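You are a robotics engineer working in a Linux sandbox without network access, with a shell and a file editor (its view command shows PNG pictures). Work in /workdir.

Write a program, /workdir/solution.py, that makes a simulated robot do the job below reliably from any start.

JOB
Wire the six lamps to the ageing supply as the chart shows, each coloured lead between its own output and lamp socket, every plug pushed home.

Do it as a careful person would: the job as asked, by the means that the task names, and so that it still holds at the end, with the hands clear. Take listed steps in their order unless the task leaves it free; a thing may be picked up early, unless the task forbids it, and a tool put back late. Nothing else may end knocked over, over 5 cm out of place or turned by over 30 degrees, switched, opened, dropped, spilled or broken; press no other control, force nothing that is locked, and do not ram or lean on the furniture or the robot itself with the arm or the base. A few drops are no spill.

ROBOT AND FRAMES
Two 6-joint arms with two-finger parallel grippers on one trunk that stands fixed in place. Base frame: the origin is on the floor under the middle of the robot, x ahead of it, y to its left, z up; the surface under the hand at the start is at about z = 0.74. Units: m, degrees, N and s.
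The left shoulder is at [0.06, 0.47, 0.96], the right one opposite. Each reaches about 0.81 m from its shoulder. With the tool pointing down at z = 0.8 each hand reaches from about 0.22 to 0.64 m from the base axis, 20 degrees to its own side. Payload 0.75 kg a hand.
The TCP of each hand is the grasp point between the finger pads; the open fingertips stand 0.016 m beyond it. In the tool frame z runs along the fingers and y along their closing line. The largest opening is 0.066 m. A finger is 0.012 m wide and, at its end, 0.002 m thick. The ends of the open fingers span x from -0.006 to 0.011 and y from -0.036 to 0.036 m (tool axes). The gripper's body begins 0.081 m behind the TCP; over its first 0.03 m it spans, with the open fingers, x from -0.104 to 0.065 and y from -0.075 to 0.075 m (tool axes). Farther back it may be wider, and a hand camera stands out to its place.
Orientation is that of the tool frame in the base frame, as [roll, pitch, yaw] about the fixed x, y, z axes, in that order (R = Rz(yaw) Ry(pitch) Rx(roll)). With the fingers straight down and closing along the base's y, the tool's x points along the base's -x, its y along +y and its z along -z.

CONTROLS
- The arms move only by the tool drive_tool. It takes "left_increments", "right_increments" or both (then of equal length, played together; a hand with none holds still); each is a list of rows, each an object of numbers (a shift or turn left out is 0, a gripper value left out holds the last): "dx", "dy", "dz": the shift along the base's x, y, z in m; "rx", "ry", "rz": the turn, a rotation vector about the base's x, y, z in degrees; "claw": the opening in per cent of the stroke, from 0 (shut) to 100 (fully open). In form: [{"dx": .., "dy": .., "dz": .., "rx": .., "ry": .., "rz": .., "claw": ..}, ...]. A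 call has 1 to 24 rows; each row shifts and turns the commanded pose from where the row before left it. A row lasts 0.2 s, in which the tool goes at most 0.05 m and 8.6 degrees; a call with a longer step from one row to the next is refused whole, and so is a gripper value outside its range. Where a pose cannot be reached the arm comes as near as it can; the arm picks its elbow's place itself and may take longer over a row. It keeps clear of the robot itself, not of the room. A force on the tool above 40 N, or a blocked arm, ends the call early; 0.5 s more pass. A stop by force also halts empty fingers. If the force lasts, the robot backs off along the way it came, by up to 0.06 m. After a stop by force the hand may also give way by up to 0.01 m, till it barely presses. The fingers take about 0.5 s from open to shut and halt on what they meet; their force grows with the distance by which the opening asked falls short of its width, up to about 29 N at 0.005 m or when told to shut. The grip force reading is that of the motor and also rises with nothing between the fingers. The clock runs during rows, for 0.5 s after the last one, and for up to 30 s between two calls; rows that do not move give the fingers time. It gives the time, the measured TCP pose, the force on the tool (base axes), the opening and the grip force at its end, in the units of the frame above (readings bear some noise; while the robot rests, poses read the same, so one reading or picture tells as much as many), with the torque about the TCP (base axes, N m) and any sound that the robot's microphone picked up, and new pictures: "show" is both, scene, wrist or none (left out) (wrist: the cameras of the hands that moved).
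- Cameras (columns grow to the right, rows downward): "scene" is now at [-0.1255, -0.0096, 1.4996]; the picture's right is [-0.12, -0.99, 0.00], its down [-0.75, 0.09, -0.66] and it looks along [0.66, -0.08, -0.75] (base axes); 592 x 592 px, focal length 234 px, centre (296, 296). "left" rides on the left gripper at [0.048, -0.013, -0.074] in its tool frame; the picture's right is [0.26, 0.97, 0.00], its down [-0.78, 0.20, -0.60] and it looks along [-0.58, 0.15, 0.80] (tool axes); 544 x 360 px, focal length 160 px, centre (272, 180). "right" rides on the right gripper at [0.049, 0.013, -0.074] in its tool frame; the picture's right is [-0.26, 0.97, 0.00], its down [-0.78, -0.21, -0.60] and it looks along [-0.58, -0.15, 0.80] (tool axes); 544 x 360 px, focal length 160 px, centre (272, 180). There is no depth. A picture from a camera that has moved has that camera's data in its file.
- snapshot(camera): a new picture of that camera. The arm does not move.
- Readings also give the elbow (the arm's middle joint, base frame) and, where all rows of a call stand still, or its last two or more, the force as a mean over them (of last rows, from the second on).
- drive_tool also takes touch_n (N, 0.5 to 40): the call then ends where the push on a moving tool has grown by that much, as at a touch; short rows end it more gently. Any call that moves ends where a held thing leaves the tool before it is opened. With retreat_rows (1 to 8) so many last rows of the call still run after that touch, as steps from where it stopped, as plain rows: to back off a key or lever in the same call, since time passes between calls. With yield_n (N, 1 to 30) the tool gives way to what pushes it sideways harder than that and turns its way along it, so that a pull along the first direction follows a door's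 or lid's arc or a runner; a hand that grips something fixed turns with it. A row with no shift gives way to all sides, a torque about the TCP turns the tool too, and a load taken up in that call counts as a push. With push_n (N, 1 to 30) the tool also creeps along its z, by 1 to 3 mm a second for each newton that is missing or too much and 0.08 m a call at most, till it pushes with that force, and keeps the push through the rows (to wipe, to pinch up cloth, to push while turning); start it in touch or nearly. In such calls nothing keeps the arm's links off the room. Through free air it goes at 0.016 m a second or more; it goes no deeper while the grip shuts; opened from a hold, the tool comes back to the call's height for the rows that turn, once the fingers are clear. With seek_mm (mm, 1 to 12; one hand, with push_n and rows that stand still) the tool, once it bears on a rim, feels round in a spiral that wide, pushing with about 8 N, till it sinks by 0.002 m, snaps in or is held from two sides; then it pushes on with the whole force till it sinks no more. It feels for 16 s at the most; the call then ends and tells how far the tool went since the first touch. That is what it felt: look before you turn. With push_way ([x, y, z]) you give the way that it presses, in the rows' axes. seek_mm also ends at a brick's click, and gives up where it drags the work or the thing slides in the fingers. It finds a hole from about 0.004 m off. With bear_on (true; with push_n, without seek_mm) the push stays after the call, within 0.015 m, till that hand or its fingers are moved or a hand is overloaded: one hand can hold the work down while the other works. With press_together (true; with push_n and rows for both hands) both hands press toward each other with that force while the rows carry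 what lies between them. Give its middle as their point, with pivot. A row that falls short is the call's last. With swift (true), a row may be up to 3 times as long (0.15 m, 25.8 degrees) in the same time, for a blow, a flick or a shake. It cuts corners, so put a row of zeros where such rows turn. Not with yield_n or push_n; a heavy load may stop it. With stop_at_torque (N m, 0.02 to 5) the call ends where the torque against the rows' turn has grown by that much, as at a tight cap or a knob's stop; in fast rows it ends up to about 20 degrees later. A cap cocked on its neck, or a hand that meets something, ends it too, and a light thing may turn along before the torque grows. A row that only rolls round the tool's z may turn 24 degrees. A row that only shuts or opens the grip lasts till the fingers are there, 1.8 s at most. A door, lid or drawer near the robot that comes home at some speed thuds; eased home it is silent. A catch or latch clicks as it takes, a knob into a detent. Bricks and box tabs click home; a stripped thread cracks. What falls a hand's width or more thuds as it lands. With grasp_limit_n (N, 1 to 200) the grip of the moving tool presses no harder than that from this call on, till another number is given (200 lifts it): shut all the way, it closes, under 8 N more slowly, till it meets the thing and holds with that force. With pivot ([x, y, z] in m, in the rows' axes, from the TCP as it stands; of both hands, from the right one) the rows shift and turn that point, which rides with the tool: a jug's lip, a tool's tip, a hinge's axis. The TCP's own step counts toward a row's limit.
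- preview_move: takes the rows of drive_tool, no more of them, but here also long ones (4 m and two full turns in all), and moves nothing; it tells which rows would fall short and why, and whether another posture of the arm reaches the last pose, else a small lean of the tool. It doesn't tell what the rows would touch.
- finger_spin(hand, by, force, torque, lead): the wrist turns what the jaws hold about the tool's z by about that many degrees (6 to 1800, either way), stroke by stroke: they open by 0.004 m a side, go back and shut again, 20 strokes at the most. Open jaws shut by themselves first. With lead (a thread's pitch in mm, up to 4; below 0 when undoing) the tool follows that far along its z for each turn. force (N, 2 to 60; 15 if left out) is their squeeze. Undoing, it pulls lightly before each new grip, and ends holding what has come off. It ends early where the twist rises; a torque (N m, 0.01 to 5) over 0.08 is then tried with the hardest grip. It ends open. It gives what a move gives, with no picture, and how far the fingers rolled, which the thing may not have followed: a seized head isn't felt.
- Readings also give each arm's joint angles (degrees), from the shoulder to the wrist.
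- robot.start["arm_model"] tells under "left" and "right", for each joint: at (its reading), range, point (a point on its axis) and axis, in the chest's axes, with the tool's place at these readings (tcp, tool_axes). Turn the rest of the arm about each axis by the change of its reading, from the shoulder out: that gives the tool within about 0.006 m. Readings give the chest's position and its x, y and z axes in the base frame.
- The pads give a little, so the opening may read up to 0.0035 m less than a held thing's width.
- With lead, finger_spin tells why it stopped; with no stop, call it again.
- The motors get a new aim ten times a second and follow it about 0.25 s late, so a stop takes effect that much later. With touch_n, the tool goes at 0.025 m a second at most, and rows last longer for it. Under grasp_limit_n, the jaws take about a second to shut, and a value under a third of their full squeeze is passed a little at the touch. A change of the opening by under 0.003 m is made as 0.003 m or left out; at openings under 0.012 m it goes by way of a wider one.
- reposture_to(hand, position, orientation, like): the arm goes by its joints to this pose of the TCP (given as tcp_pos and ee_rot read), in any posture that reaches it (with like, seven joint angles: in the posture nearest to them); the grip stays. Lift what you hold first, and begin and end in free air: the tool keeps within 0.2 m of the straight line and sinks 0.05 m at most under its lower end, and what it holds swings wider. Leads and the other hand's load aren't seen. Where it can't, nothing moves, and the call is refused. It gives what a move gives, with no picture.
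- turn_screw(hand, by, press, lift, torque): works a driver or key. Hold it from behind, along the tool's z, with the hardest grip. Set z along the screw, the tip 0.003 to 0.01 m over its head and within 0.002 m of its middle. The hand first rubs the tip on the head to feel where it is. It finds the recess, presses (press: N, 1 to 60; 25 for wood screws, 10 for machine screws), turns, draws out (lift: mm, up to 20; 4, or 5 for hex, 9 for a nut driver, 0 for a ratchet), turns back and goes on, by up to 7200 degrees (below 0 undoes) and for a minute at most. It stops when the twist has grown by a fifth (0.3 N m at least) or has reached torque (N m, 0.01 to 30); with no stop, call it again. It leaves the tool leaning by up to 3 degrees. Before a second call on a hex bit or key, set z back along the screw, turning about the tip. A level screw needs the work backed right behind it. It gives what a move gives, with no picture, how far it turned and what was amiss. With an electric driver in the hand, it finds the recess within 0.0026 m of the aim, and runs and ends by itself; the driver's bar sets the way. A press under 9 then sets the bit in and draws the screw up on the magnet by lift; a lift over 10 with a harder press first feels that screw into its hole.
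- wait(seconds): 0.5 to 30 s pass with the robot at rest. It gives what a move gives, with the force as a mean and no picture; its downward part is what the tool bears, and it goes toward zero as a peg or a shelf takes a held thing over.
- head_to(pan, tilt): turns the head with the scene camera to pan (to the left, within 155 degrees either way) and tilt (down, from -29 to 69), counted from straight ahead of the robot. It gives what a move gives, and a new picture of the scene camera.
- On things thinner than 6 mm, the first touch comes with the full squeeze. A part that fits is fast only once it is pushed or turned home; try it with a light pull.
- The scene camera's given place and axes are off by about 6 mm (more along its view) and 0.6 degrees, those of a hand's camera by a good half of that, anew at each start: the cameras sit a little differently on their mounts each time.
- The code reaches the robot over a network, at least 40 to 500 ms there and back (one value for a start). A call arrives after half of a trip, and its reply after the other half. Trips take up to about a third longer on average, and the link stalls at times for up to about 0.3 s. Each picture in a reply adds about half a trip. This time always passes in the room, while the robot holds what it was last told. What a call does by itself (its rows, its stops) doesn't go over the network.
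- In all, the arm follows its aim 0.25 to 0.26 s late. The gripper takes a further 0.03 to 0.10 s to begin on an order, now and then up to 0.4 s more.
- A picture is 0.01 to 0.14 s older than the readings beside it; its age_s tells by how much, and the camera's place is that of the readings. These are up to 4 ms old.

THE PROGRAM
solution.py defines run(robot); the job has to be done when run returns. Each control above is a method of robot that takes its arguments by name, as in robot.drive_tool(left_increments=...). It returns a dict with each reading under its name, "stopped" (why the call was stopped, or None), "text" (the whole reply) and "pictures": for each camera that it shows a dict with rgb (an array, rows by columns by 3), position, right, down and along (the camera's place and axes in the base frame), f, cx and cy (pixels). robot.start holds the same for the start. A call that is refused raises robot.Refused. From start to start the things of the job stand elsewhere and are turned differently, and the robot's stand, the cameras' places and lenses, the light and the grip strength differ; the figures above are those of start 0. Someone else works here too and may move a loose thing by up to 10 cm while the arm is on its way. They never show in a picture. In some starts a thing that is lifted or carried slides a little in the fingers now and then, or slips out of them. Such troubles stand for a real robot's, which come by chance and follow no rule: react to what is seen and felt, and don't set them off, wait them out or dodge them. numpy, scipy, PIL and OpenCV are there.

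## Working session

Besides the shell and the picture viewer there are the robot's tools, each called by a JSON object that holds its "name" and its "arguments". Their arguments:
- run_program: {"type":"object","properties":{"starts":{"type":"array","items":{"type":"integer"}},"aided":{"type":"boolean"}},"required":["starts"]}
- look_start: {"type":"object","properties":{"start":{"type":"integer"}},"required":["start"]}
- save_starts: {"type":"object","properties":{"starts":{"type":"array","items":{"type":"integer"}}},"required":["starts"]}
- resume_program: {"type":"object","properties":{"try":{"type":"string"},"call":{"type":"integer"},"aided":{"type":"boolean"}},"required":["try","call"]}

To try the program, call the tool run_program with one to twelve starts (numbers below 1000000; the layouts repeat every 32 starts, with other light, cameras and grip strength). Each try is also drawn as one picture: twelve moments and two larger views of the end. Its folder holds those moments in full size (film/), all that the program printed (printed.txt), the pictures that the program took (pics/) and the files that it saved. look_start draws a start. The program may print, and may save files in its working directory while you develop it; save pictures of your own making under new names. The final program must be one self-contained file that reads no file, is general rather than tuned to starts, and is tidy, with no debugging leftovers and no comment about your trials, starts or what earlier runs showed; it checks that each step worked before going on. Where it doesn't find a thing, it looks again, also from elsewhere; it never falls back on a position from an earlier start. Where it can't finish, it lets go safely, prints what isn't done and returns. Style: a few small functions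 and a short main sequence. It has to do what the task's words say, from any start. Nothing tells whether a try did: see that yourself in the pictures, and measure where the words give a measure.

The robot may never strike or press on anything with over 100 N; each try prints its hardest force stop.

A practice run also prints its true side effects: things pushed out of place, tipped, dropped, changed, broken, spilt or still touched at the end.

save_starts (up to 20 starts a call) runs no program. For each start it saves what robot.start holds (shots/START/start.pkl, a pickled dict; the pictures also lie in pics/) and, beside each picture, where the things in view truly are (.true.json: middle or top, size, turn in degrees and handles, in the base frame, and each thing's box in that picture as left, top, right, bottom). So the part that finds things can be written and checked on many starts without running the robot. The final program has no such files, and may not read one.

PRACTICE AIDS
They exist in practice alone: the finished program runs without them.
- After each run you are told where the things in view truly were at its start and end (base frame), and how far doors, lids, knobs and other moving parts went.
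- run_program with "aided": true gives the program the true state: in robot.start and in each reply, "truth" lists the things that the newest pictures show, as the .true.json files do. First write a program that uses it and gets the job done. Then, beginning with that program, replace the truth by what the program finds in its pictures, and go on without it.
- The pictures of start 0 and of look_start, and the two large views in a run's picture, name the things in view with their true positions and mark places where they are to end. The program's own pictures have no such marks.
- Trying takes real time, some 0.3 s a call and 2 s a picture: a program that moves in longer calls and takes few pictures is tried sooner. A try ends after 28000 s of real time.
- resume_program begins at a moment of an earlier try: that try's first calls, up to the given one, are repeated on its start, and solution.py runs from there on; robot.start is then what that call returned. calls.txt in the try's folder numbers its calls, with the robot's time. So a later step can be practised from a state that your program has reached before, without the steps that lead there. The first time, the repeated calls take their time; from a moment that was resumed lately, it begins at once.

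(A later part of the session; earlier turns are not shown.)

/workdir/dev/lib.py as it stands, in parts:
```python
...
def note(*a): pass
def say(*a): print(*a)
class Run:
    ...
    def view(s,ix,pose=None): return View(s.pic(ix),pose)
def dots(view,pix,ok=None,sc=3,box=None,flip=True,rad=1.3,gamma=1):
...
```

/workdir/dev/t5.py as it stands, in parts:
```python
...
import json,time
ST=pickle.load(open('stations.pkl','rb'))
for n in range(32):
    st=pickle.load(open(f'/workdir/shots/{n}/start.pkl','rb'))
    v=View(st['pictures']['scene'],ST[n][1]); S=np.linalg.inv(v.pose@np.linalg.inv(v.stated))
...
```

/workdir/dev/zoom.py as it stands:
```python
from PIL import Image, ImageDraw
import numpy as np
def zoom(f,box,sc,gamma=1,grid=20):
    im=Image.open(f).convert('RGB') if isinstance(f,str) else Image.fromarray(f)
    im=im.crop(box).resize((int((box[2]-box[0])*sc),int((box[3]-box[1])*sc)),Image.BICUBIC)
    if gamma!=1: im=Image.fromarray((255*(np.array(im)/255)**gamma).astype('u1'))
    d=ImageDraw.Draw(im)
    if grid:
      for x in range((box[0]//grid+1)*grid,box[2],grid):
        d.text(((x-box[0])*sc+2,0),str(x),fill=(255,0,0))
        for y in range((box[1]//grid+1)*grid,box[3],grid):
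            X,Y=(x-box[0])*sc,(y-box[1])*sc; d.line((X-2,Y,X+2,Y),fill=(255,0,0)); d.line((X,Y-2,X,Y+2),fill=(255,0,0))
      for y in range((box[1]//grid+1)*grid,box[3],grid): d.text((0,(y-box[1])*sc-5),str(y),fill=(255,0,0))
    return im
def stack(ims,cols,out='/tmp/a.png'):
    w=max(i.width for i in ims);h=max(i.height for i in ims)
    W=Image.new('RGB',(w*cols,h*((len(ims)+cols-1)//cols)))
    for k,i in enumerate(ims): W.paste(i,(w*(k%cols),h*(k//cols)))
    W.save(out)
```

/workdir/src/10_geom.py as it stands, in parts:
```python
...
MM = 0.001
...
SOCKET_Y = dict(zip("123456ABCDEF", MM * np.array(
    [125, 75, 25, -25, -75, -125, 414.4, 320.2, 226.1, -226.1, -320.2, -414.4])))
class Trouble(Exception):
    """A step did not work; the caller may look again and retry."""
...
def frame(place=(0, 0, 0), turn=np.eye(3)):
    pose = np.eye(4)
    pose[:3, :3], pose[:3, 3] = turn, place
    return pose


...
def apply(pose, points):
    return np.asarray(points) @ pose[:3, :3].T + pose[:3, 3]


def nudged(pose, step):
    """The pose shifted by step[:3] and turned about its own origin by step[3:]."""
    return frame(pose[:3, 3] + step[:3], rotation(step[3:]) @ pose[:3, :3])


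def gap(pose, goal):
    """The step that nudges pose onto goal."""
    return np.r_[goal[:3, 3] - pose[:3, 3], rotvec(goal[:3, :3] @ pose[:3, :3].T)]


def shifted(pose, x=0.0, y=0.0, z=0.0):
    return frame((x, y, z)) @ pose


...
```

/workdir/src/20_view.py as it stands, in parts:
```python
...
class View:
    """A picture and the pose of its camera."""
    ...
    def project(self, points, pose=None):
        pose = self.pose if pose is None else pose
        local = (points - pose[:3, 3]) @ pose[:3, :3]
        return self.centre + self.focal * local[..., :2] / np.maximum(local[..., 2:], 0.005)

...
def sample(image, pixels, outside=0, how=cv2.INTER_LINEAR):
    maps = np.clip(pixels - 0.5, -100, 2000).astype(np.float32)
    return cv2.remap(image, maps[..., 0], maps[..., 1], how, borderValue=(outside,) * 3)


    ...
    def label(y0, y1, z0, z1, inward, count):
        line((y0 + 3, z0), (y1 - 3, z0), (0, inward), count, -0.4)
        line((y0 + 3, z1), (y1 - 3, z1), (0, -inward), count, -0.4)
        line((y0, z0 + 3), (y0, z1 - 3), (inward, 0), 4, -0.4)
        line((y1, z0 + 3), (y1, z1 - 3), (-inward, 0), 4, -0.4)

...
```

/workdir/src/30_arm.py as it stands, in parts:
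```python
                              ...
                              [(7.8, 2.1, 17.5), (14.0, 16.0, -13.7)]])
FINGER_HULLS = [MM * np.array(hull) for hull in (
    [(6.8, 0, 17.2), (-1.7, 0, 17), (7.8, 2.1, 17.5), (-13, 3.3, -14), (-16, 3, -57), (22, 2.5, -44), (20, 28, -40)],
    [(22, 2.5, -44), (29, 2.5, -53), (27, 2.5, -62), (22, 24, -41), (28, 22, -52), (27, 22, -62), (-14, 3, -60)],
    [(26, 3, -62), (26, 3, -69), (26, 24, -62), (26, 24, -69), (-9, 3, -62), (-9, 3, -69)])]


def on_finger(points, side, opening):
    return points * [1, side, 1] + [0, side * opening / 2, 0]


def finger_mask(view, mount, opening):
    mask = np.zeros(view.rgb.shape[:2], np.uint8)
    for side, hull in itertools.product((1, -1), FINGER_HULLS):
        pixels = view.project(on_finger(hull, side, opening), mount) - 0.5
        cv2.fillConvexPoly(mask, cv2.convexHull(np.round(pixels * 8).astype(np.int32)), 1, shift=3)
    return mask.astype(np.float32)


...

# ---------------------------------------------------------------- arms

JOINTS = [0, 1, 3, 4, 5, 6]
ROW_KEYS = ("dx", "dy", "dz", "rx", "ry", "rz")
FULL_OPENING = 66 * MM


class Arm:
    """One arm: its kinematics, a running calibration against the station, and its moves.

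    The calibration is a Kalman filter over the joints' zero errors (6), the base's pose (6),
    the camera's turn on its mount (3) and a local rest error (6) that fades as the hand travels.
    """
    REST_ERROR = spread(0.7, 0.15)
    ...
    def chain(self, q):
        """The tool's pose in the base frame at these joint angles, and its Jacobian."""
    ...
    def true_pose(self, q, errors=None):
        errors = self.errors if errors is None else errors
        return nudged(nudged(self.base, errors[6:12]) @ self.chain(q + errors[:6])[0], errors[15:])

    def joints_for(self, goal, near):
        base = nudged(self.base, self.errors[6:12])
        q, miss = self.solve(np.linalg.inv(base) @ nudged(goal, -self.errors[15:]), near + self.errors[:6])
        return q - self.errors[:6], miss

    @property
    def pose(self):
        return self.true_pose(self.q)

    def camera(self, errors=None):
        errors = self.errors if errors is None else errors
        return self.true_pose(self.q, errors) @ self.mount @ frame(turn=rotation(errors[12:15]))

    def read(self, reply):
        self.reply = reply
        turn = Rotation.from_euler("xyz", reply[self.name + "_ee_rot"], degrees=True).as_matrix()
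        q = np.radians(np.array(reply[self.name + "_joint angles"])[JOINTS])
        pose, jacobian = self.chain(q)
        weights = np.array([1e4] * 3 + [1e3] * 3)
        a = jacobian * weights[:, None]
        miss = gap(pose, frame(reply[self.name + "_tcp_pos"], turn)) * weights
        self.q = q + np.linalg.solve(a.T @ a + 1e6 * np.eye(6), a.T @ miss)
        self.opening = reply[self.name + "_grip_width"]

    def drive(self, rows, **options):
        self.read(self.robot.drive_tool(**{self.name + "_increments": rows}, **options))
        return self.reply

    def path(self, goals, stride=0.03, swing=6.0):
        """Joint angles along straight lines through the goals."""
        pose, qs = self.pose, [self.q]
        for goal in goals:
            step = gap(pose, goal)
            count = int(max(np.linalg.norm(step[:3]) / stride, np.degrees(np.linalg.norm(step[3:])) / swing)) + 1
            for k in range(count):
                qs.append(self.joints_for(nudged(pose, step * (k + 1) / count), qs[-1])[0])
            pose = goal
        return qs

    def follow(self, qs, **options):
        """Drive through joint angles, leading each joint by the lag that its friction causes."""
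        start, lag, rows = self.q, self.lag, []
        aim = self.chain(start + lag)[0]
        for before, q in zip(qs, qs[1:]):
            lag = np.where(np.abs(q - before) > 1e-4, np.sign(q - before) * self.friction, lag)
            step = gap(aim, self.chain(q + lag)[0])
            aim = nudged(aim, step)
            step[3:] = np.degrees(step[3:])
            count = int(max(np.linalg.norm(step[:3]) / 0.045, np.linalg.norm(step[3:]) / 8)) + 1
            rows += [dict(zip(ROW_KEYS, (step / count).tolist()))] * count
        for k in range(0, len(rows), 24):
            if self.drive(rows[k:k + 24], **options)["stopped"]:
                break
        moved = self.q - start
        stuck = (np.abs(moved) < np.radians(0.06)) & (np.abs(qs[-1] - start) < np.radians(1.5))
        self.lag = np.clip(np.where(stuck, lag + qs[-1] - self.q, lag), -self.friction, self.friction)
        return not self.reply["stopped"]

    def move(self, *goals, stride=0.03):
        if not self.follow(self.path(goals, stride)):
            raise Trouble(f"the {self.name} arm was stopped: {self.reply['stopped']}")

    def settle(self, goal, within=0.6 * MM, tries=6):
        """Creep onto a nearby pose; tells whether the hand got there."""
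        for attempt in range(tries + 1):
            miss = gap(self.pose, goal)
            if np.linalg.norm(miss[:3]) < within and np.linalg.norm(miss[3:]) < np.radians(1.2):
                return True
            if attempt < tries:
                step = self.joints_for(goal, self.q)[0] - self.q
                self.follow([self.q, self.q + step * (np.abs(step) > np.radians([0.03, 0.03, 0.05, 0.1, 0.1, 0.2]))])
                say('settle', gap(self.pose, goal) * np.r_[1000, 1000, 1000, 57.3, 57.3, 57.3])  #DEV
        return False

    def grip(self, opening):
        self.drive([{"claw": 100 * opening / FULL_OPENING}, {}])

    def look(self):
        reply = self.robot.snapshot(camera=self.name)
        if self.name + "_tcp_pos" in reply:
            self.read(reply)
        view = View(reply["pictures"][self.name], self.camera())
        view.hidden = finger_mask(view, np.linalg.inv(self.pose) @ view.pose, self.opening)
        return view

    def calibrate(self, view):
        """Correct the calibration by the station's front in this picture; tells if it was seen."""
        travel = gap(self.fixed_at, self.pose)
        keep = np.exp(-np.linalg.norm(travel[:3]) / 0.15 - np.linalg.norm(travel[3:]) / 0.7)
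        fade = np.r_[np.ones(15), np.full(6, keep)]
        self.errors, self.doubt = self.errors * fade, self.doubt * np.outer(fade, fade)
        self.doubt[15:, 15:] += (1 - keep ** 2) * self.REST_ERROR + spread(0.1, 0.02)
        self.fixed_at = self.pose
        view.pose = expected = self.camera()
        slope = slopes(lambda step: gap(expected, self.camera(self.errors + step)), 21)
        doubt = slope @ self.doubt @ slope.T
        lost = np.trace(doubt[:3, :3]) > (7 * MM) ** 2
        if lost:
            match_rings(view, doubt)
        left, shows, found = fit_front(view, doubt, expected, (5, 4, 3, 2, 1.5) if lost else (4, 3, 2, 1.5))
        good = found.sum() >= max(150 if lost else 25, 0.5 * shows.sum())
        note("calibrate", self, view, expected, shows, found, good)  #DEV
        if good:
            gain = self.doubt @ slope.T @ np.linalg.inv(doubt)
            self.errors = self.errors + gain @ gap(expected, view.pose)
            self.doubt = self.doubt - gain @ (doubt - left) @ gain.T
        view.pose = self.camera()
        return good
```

View /tmp/a.png

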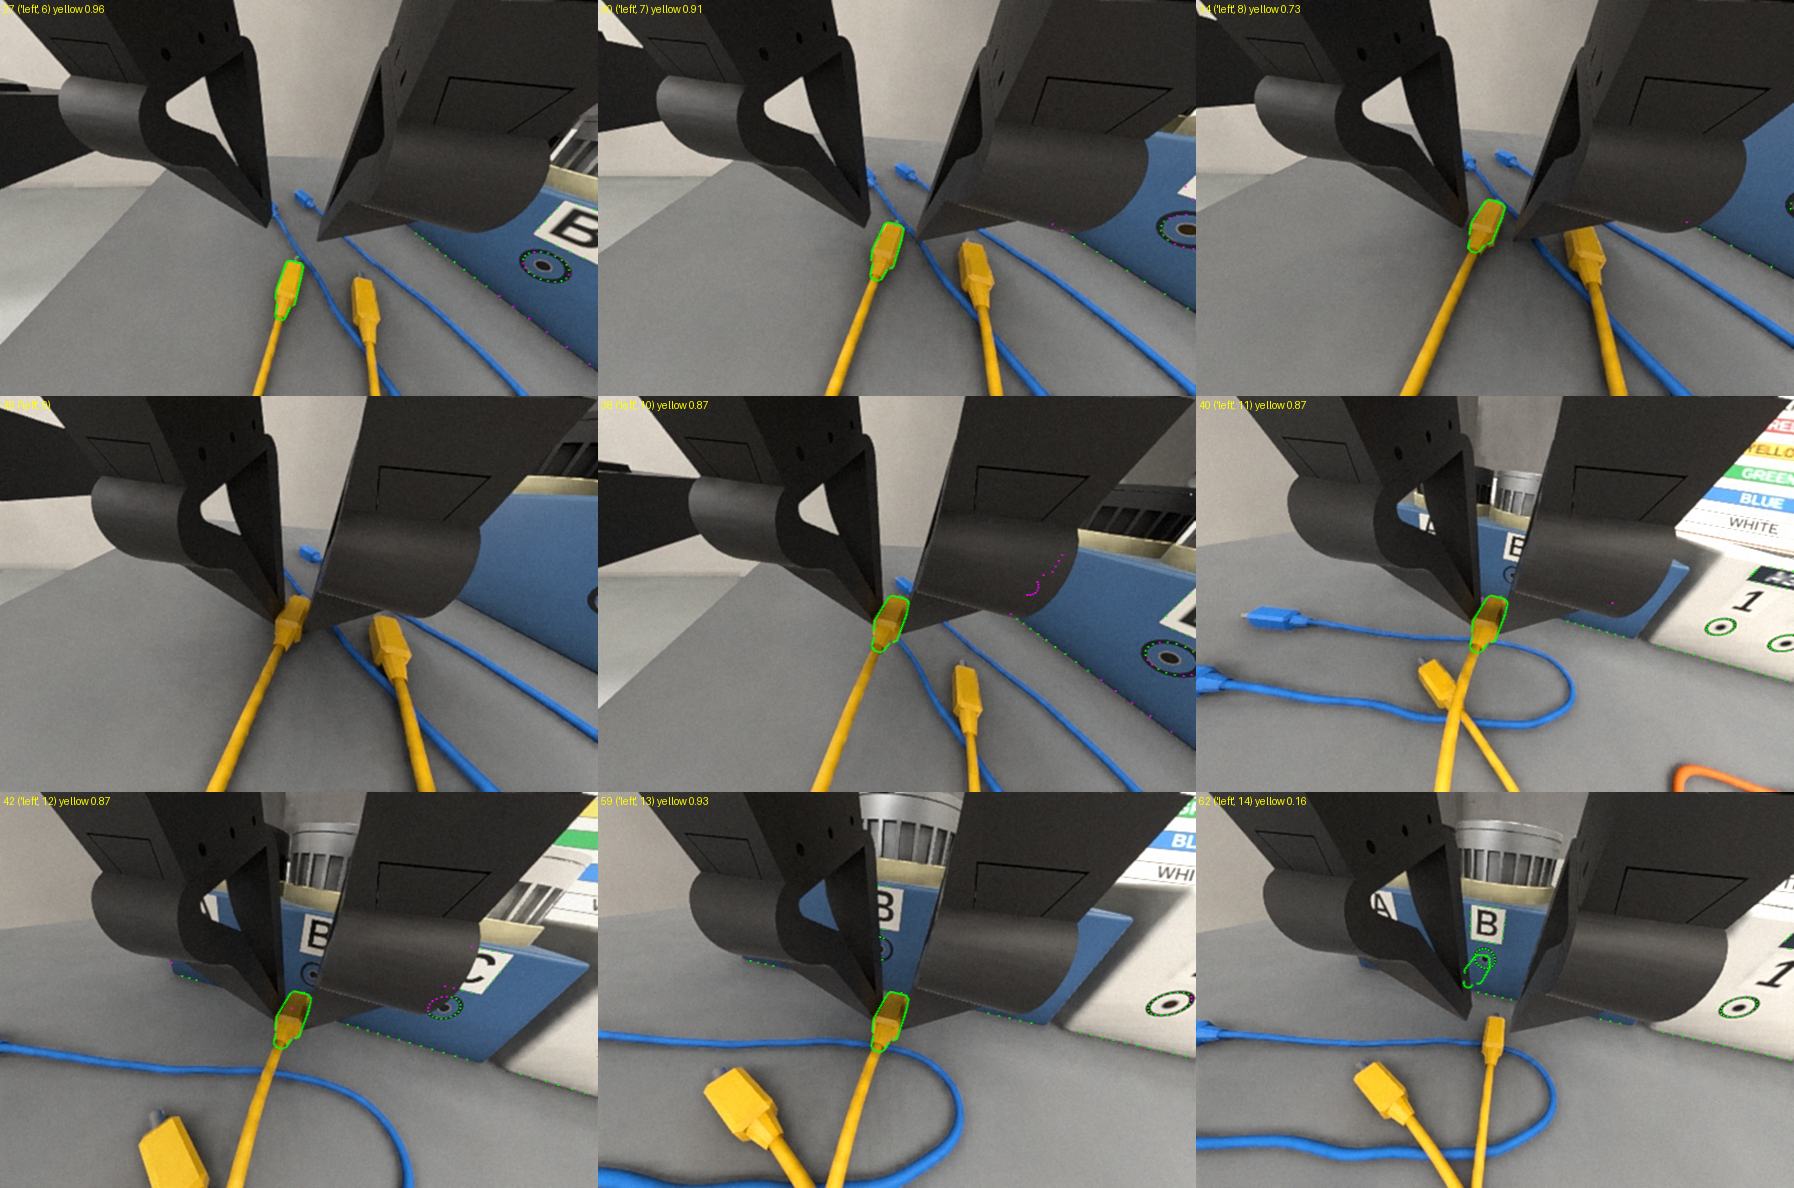

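```bash
cd /workdir/dev && cat > t9.py <<'E'
from lib import *
R=Run(11); ims=[]
for ix in (('left',12),('left',14),('right',12),('left',3)):
    d=[d for k,i,d in R.notes if i==ix and k=='calibrate'][0]
    v=R.view(ix,d['pose']); m=finger_mask(v,np.linalg.inv(d['tool'])@d['pose'],d['opening'])
    im=np.array(dots(v,np.zeros((0,2)),sc=2,gamma=0.6,flip=False))
    cs,_=cv2.findContours(cv2.resize(m,None,fx=2,fy=2,interpolation=0).astype('u1'),cv2.RETR_LIST,cv2.CHAIN_APPROX_NONE)
    cv2.drawContours(im,cs,-1,(255,0,0),1)
    ims.append(Image.fromarray(im).rotate(180).crop((0,0,1088,540)))
stack(ims,2)
E
python3 t9.py
```

```text
(no output)
```

View /tmp/a.png

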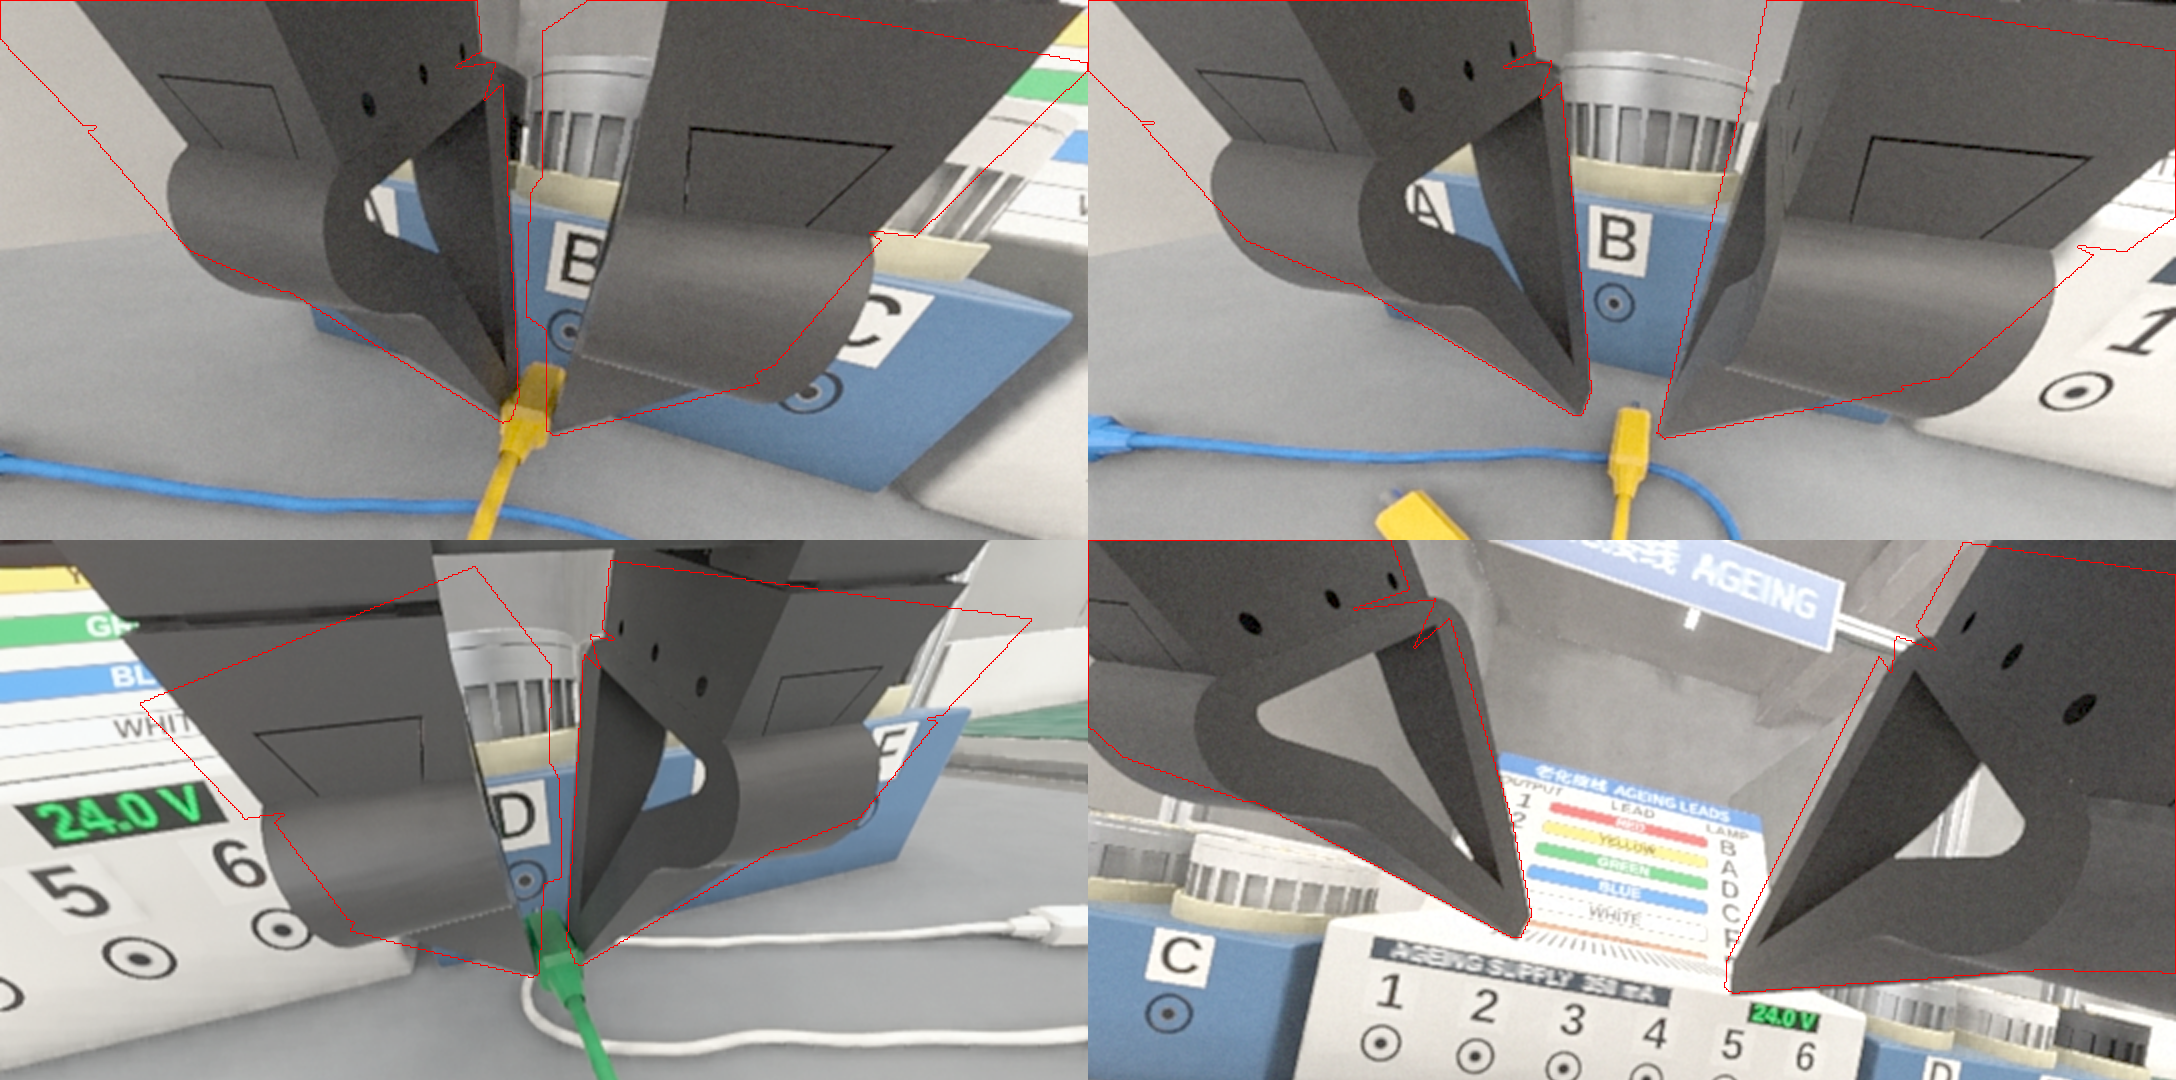

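```bash
cd /workdir/dev && cat > fithull.py <<'E'
from lib import *
from scipy.ndimage import binary_fill_holes, binary_opening, label
data=[]
for n,ixs in ((11,[('left',2),('left',3),('left',4),('left',6),('left',7),('left',10),('left',11),('left',12),('left',14),('left',20),('left',21),('left',23),('right',2),('right',3),('right',4),('right',6),('right',10),('right',11),('right',12),('right',14)]),):
    R=Run(n)
    for ix in ixs:
        d=[d for k,i,d in R.notes if i==ix and k=='calibrate'][0]
        v=R.view(ix,d['pose']); g=cv2.GaussianBlur(v.rgb,(0,0),.7)
        m=(g.max(-1)<95)&(g.max(-1)-g.min(-1)<22)
        m=binary_opening(m,np.ones((3,3)))
        l,k=label(m); keep=np.unique(l[-3:]); m=np.isin(l,keep[keep>0])
        # fill the window of each finger only
        f=binary_fill_holes(m); l,k=label(f&~m); care=np.ones(m.shape,bool)
        for j in range(1,k+1): care[l==j]=False
        care[325:]=False
        data.append((v,np.linalg.inv(d['tool'])@d['pose'],d['opening'],m,care))
H=[np.array(h,float) for h in (
 [(6.8,0,17.2),(-1.7,0,17),(7.8,2.1,17.5),(-13,3.3,-14),(-17,5,-57),(14,5,-14),(14,16,-14),(20,6,-44),(18,22,-40)],
 [(15,5,-18),(22,5,-24),(25,6,-36),(22,6,-46),(15,18,-18),(22,20,-24),(25,22,-36),(22,22,-46)],
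 [(22,6,-40),(22,20,-40),(22,7,-70),(22,20,-70),(-12,5,-70),(-17,5,-57)])]
def masks(H,sub=None):
    for v,mount,op,m,care in data:
        k=np.zeros(m.shape,np.uint8)
        for side in (1,-1):
            for h in H:
                p=v.project(on_finger(h*MM,side,op),mount)-.5
                cv2.fillConvexPoly(k,cv2.convexHull(np.round(p*8).astype(np.int32)),1,shift=3)
        yield k>0,m,care
def cost(H): return sum(np.count_nonzero(k&~m&care)+2.5*np.count_nonzero(m&~k&care) for k,m,care in masks(H))
H0=[h.copy() for h in H]
def total(H): return cost(H)+sum(3*((h-h0)**2).sum() for h,h0 in zip(H,H0))
best=total(H); print(best)
for step in (3,2,2,1,1,.5):
    for a,h in enumerate(H):
        for i in range(3 if a==0 else 0,len(h)):
            for j in range(3):
                for s in (step,-step):
                    while True:
                        h[i,j]+=s; c=total(H)
                        if c<best: best=c
                        else: h[i,j]-=s; break
    print(step,best,flush=True)
print([[tuple(p) for p in h.tolist()] for h in H])
ims=[]
for j,(k,m,care) in enumerate(masks(H)):
    if j not in (1,7,8,18): continue
    im=np.array(dots(data[j][0],np.zeros((0,2)),sc=1.5,gamma=0.6,flip=False))
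    cs,_=cv2.findContours(cv2.resize(k.astype('u1'),None,fx=1.5,fy=1.5,interpolation=0),cv2.RETR_LIST,cv2.CHAIN_APPROX_NONE)
    cv2.drawContours(im,cs,-1,(255,0,0),1)
    ims.append(Image.fromarray(im).rotate(180).crop((0,0,816,400)))
stack(ims,2)
E
time python3 fithull.py
```

```text
815286.5
3 470331.5
2 390986.0
2 370904.0
1 361194.0
1 358529.5
0.5 354548.75
[[(6.8, 0.0, 17.2), (-1.7, 0.0, 17.0), (7.8, 2.1, 17.5), (-28.0, 6.800000000000001, -34.5), (-29.0, 8.0, -58.0), (14.0, 5.0, -14.0), (12.5, 16.0, -14.0), (20.0, 6.5, -44.0), (15.0, 36.5, -37.5)], [(12.5, 6.5, -19.0), (15.5, 5.0, -24.0), (22.0, 6.0, -36.5), (30.0, 20.0, -61.5), (11.0, 18.0, -18.0), (14.0, 20.0, -24.0), (21.0, 24.0, -36.0), (25.0, 31.0, -44.0)], [(24.0, 10.0, -42.0), (24.0, 28.5, -50.0), (19.0, 22.5, -83.5), (24.5, 20.5, -70.5), (-14.5, 7.0, -70.0), (-21.0, 8.0, -56.5)]]
real	0m8.363s
user	0m8.172s
sys	0m0.191s
```

View /tmp/a.png

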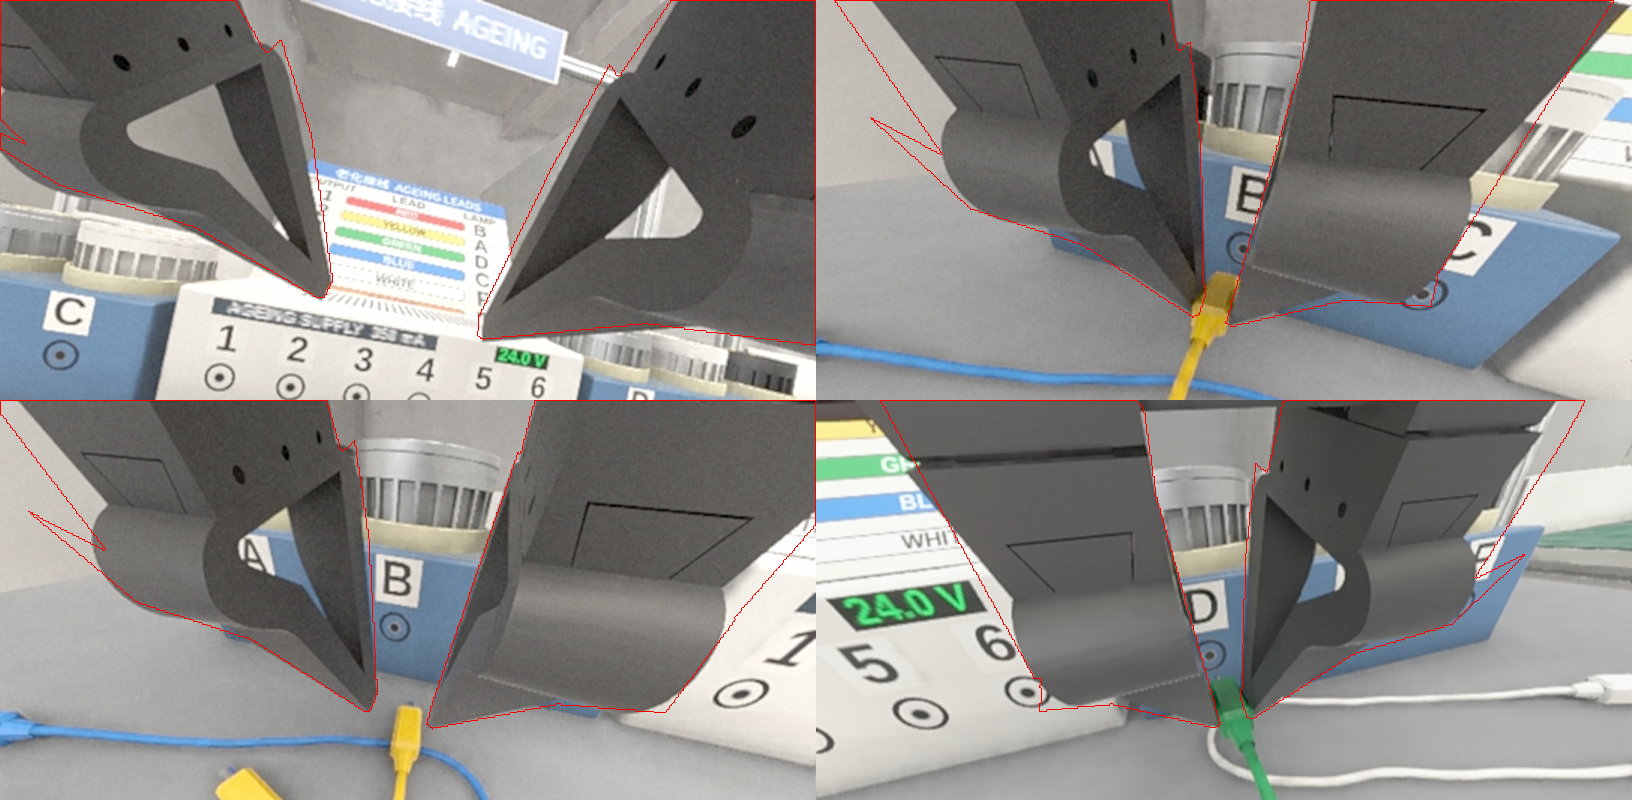

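```bash
cd /workdir && python3 - <<'E'
import re
s=open('src/30_arm.py').read()
a=s.index('FINGER_HULLS = ['); b=s.index('def on_finger')
s=s[:a]+'''FINGER_HULLS = [MM * np.array(hull) for hull in (
    [(6.8, 0, 17.2), (-1.7, 0, 17), (7.8, 2.1, 17.5), (-28, 6.8, -34.5), (-29, 8, -58), (14, 5, -14),
     (12.5, 16, -14), (20, 6.5, -44), (15, 30, -37.5)],
    [(12.5, 6.5, -19), (15.5, 5, -24), (22, 6, -36.5), (11, 18, -18), (14, 20, -24), (21, 24, -36), (25, 31, -44)],
    [(24, 10, -42), (24, 28.5, -50), (19, 22.5, -83.5), (24.5, 20.5, -70.5), (-14.5, 7, -70), (-21, 8, -56.5)])]


'''+s[b:]
open('src/30_arm.py','w').write(s)
E
cd dev && cat > t10.py <<'E'
from lib import *
R=Run(11); ims=[]
t=np.linspace(0,2*np.pi,40)
P=np.vstack([np.c_[45+r*np.cos(t),SOCKET_Y[k]/MM+r*np.sin(t),0*t+z] for k in 'ABCDEF' for r,z in((40,145),)])*MM
for ix in (('left',2),('left',4),('right',3),('right',4)):
    d=[d for k,i,d in R.notes if i==ix and k=='calibrate'][0]
    v=R.view(ix,d['pose']); print(ix,d['pose'][:3,3]*1000)
    ims.append(dots(v,v.project(P),sc=2,rad=1).crop((0,100,1088,620)))
stack(ims,2)
E
python3 t10.py
```

```text
('left', 2) [-192.63  160.08  189.81]
('left', 4) [-183.06  313.52  211.12]
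('right', 3) [-191.25  -29.22  140.36]
('right', 4) [-184.   -310.15  213.46]
```

View /tmp/a.png

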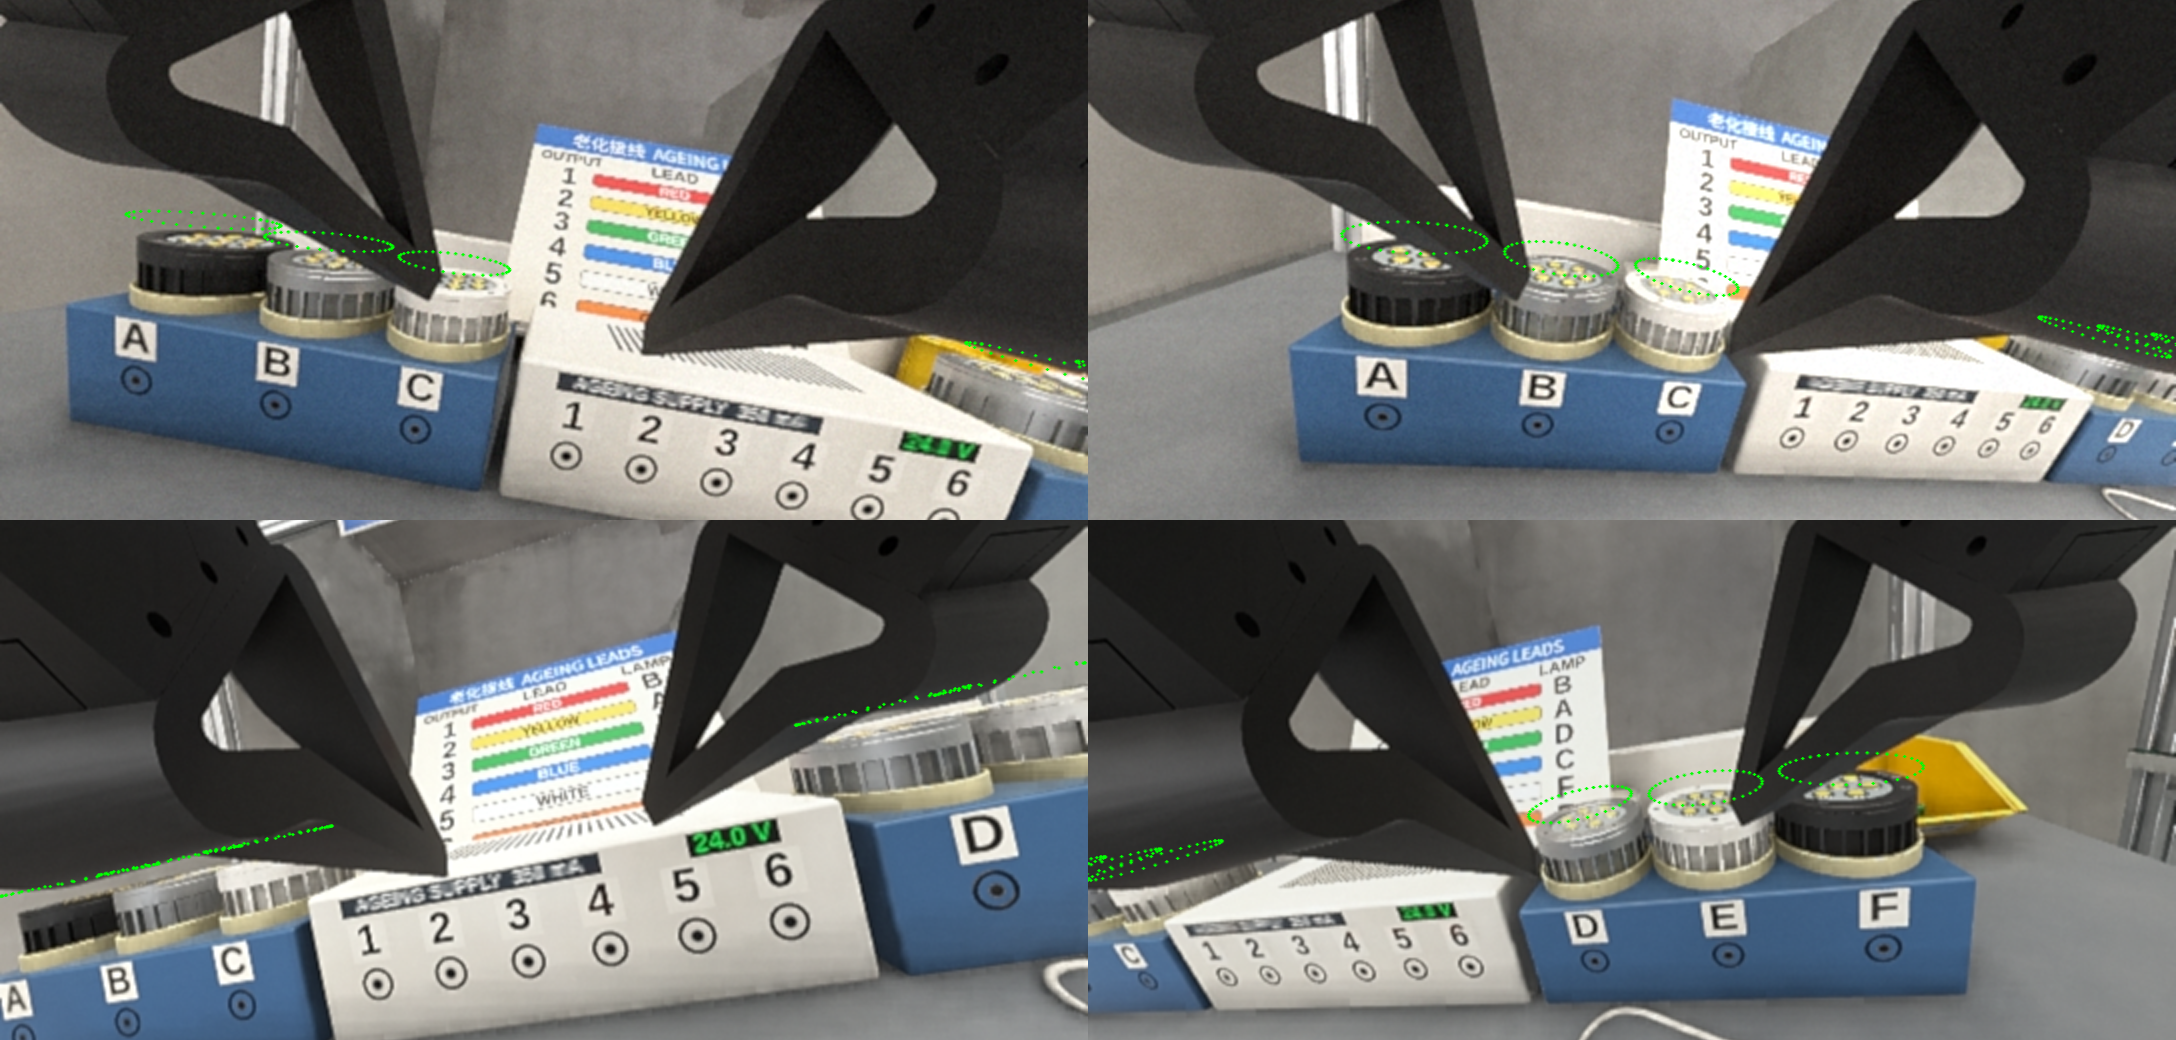

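```bash
cd /workdir && cp -r src src_v0 && python3 - <<'E'
s=open('src/30_arm.py').read()
s=s.replace('''def finger_mask(view, mount, opening):
    mask = np.zeros(view.rgb.shape[:2], np.uint8)
    for side, hull in itertools.product((1, -1), FINGER_HULLS):''','''def finger_mask(view, mount, opening, sides=(1, -1)):
    mask = np.zeros(view.rgb.shape[:2], np.uint8)
    for side, hull in itertools.product(sides, FINGER_HULLS):''')
s=s.replace('''# ---------------------------------------------------------------- arms
''','''# ---------------------------------------------------------------- room to move

def skeleton(sections):
    """Points along the edges of a solid given by its sections (z, x0, x1, y0, y1) in mm."""
    corners = np.array([[(x0, y0, z), (x1, y0, z), (x1, y1, z), (x0, y1, z)] for z, x0, x1, y0, y1 in sections])
    t = np.linspace(0, 1, 6)[:, None, None, None]
    along = corners[:-1] * t + corners[1:] * (1 - t)
    around = corners * t + np.roll(corners, 1, 1) * (1 - t)
    return MM * np.vstack([along.reshape(-1, 3), around.reshape(-1, 3)])


FINGER = skeleton([(17.3, -2, 7.8, 0, 2), (-14, -15, 14, 3, 16), (-44, -29, 25, 6, 31), (-81, -21, 25, 7, 25)])
HAND = np.vstack([skeleton([(z, *spans) for z in heights]) for heights, spans in (
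    ((-81, -111), (-30, 30, -75, 75)), ((-81, -125), (-104, -30, -22, 22)),
    ((-70, -105), (35, 65, -30, 30)), ((-111, -230), (-35, 35, -45, 45)))])
FIXTURES = MM * np.array(  # supply, racks, lamps and what stands behind them
    [[(0, -165, 0), (200, 165, 105)], [(0, -461, 0), (200, 461, 88)], [(9, 180, 0), (200, 461, 134)],
     [(9, -461, 0), (200, -180, 134)], [(110, -900, 0), (400, 900, 400)]])


def fingers_at(opening):
    return np.vstack([on_finger(FINGER, side, opening) for side in (1, -1)])


def clearance(tool, opening, plugged=()):
    """The gripper's distance from the fixtures and the plugged plugs, and its body's from the bench."""
    plugs = [[(-0.045, SOCKET_Y[name] - 0.007, 0.03), (0, SOCKET_Y[name] + 0.007, 0.045)] for name in plugged]
    boxes = np.concatenate([FIXTURES, np.reshape(plugs, (-1, 2, 3))])
    points = apply(tool, np.vstack([HAND, fingers_at(opening)]))
    outside = np.maximum(np.maximum(boxes[:, :1] - points, points - boxes[:, 1:]), 0)
    return min(np.linalg.norm(outside, axis=-1).min(), points[:len(HAND), 2].min() - 0.012)


# ---------------------------------------------------------------- arms
''')
s=s.replace('''    @property
    def pose(self):''','''    def reach(self, goal):
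        """Joint angles that put the tool at goal with some range to spare, or None."""
        local = np.linalg.inv(nudged(self.base, self.errors[6:12])) @ goal
        wrist = apply(local, (0, 0, -0.2)) - self.pivots[1]
        if not 0.2 < np.linalg.norm(wrist) < 0.585:
            return None
        waist = -self.side * np.arctan2(wrist[1], wrist[0])
        roll = np.angle(np.exp(1j * (waist + self.side * np.arctan2(-local[0, 1], local[1, 1]))))
        q, miss = self.joints_for(goal, np.array([waist, 0.1, 1.5, 0, 1.4, roll]))
        spare = min((q - self.limits[0]).min(), (self.limits[1] - q).min())
        return q if miss < 1e-4 and spare > 0.1 and q[4] > 0.3 and abs(q[3]) < 1.6 else None

    @property
    def pose(self):''')
a=s.index('    def path(self'); b=s.index('    def follow(')
s=s[:a]+'''    def path(self, start, goal, stride=0.03):
        """Joint angles from start to goal; the hand goes straight and turns as the joints would."""
        a, b = self.true_pose(start)[:3, 3], self.true_pose(goal)[:3, 3]
        count = int(max(np.linalg.norm(b - a) / stride, np.degrees(np.abs(goal - start).max()) / 7)) + 1
        qs = []
        for t in np.arange(1, count) / count:
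            q = start + t * (goal - start)
            straight, miss = self.joints_for(frame(a + t * (b - a), self.true_pose(q)[:3, :3]), q)
            qs.append(straight if miss < 1e-3 else q)
        return qs + [goal]

'''+s[b:]
a=s.index('    def move(self'); b=s.index('    def grip(')
s=s[:a]+'''    def move(self, *goals, stride=0.03):
        """Go straight through nearby poses."""
        qs = [self.q]
        for goal in goals:
            qs += self.path(qs[-1], self.joints_for(goal, qs[-1])[0], stride)
        self.follow(qs)

    def travel(self, goal, plugged=()):
        """Go to a pose, giving the fixtures as wide a berth as it takes."""
        end = self.reach(goal)
        if end is None:
            raise Trouble(f"the {self.name} arm does not reach there")
        need = min(0.012, 0.7 * min(clearance(pose, self.opening, plugged) for pose in (self.pose, goal)))
        for back in (0, 0.03, 0.06, 0.1, 0.14):
            stops = [self.joints_for(shifted(self.true_pose(q), -back, 0, 0.6 * back), q)[0] for q in (self.q, end)]
            qs = [self.q]
            for stop in (stops if back else []) + [end]:
                qs += self.path(qs[-1], stop)
            if min(clearance(self.true_pose(q), self.opening, plugged) for q in qs) >= need:
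                return self.follow(qs)
        raise Trouble(f"there is no free way for the {self.name} arm")

    def settle(self, goal, within, tries=4):
        """Creep onto a nearby pose; returns the way that is left."""
        for _ in range(tries):
            miss = gap(self.pose, goal)
            if np.linalg.norm(miss[:3]) < within and np.linalg.norm(miss[3:]) < np.radians(1.5):
                break
            step = self.joints_for(goal, self.q)[0] - self.q
            self.follow([self.q, self.q + step * (np.abs(step) > np.radians([0.03, 0.03, 0.05, 0.1, 0.1, 0.2]))])
            say('settle', gap(self.pose, goal) * np.r_[1000, 1000, 1000, 57.3, 57.3, 57.3])  #DEV
        return gap(self.pose, goal)[:3]

    def press(self, goal, force, point):
        """Aim at goal and so far beyond it that the soft joints push point along x with force."""
        q = self.joints_for(goal, self.q)[0]
        way = np.sign(self.joints_for(shifted(goal, 0.01), q)[0] - q) * bool(force)
        lever = np.cross(point - goal[:3, 3], [1, 0, 0])
        load = np.kron(np.eye(2), self.base[:3, :3].T) @ np.r_[1, 0, 0, lever] * force
        aim = q + way * self.friction + self.chain(q)[1].T @ load / STIFFNESS
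        rows = rows_for(gap(self.chain(self.q + self.lag)[0], self.chain(aim)[0]), 0.015)
        self.drive(rows + [{}])
        self.lag = aim - self.q

'''+s[b:]
a=s.index('    def follow('); b=s.index('    def move(')
s=s[:a]+'''    def follow(self, qs):
        """Drive through joint angles, leading each joint by the lag that its friction causes."""
        start, lag, rows = self.q, self.lag, []
        aim = self.chain(start + lag)[0]
        for before, q in zip(qs, qs[1:]):
            lag = np.where(np.abs(q - before) > 1e-4, np.sign(q - before) * self.friction, lag)
            step = gap(aim, self.chain(q + lag)[0])
            aim = nudged(aim, step)
            rows += rows_for(step)
        for k in range(0, len(rows), 24):
            self.drive(rows[k:k + 24])
        note("follow", (self.name, start, self.lag, qs[-1], lag, self.q, len(rows)))  #DEV
        stuck = (np.abs(self.q - start) < np.radians(0.06)) & (np.abs(qs[-1] - start) < np.radians(1.5))
        self.lag = np.clip(np.where(stuck, lag + qs[-1] - self.q, lag), -self.friction, self.friction)

'''+s[b:]
s=s.replace('''    def drive(self, rows, **options):
        self.read(self.robot.drive_tool(**{self.name + "_increments": rows}, **options))
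        return self.reply
''','''    def drive(self, rows):
        self.read(self.robot.drive_tool(**{self.name + "_increments": rows}))
        if self.reply["stopped"]:
            self.lag = np.zeros(6)
            raise Trouble(self.reply["stopped"])
''')
s=s.replace('''FULL_OPENING = 66 * MM
''','''FULL_OPENING = 66 * MM
STIFFNESS = np.array([60, 290, 250, 35, 110, 30])  # N m per radian


def rows_for(step, stride=0.045):
    step = np.r_[step[:3], np.degrees(step[3:])]
    count = int(max(np.linalg.norm(step[:3]) / stride, np.linalg.norm(step[3:]) / 8)) + 1
    return [dict(zip(ROW_KEYS, (step / count).tolist()))] * count
''')
s=s.replace('''        self.opening = reply[self.name + "_grip_width"]
''','''        self.opening = reply[self.name + "_grip_width"]
        self.force = np.array(reply[self.name + "_contact_force"])
''').replace("        self.reply = reply\n","        self.reply = reply\n")
s=s.replace('''        reply = self.robot.snapshot(camera=self.name)
        if self.name + "_tcp_pos" in reply:
            self.read(reply)
        view = View(reply["pictures"][self.name], self.camera())
''','''        view = View(self.robot.snapshot(camera=self.name)["pictures"][self.name], self.camera())
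''')
s=s.replace("max(150 if lost else 25, 0.5 * shows.sum())","max(150 if lost else 25, 0.45 * shows.sum())")
open('src/30_arm.py','w').write(s)
E
cd dev && cat > t11.py <<'E'
from lib import *
ST=pickle.load(open('stations.pkl','rb')); ims=[]
for n in (0,4,7,13,15,27,30,9,11,23):
    st=pickle.load(open(f'/workdir/shots/{n}/start.pkl','rb'))
    v=View(st['pictures']['scene'],ST[n][1])
    y,x=np.meshgrid(np.arange(.72,-.72,-.0017),np.arange(.05,-.38,-.0017))
    im=sample(v.rgb,v.project(np.stack([x,y,0*x],-1)),how=cv2.INTER_CUBIC).clip(0,255).astype('u1')
    for X in (0,-.29): im[int((.05-X)/.0017),::4]=(255,0,0)
    for Y in (.62,-.62): im[::4,int((.72-Y)/.0017)]=(255,0,0)
    cv2.putText(im,f'{n} {ST[n][0][0,3]:.3f} {ST[n][0][1,3]:.3f}',(5,15),0,.5,(255,255,0)); ims.append(Image.fromarray(im))
stack(ims,2)
E
python3 t11.py
```

```text
(no output)
```

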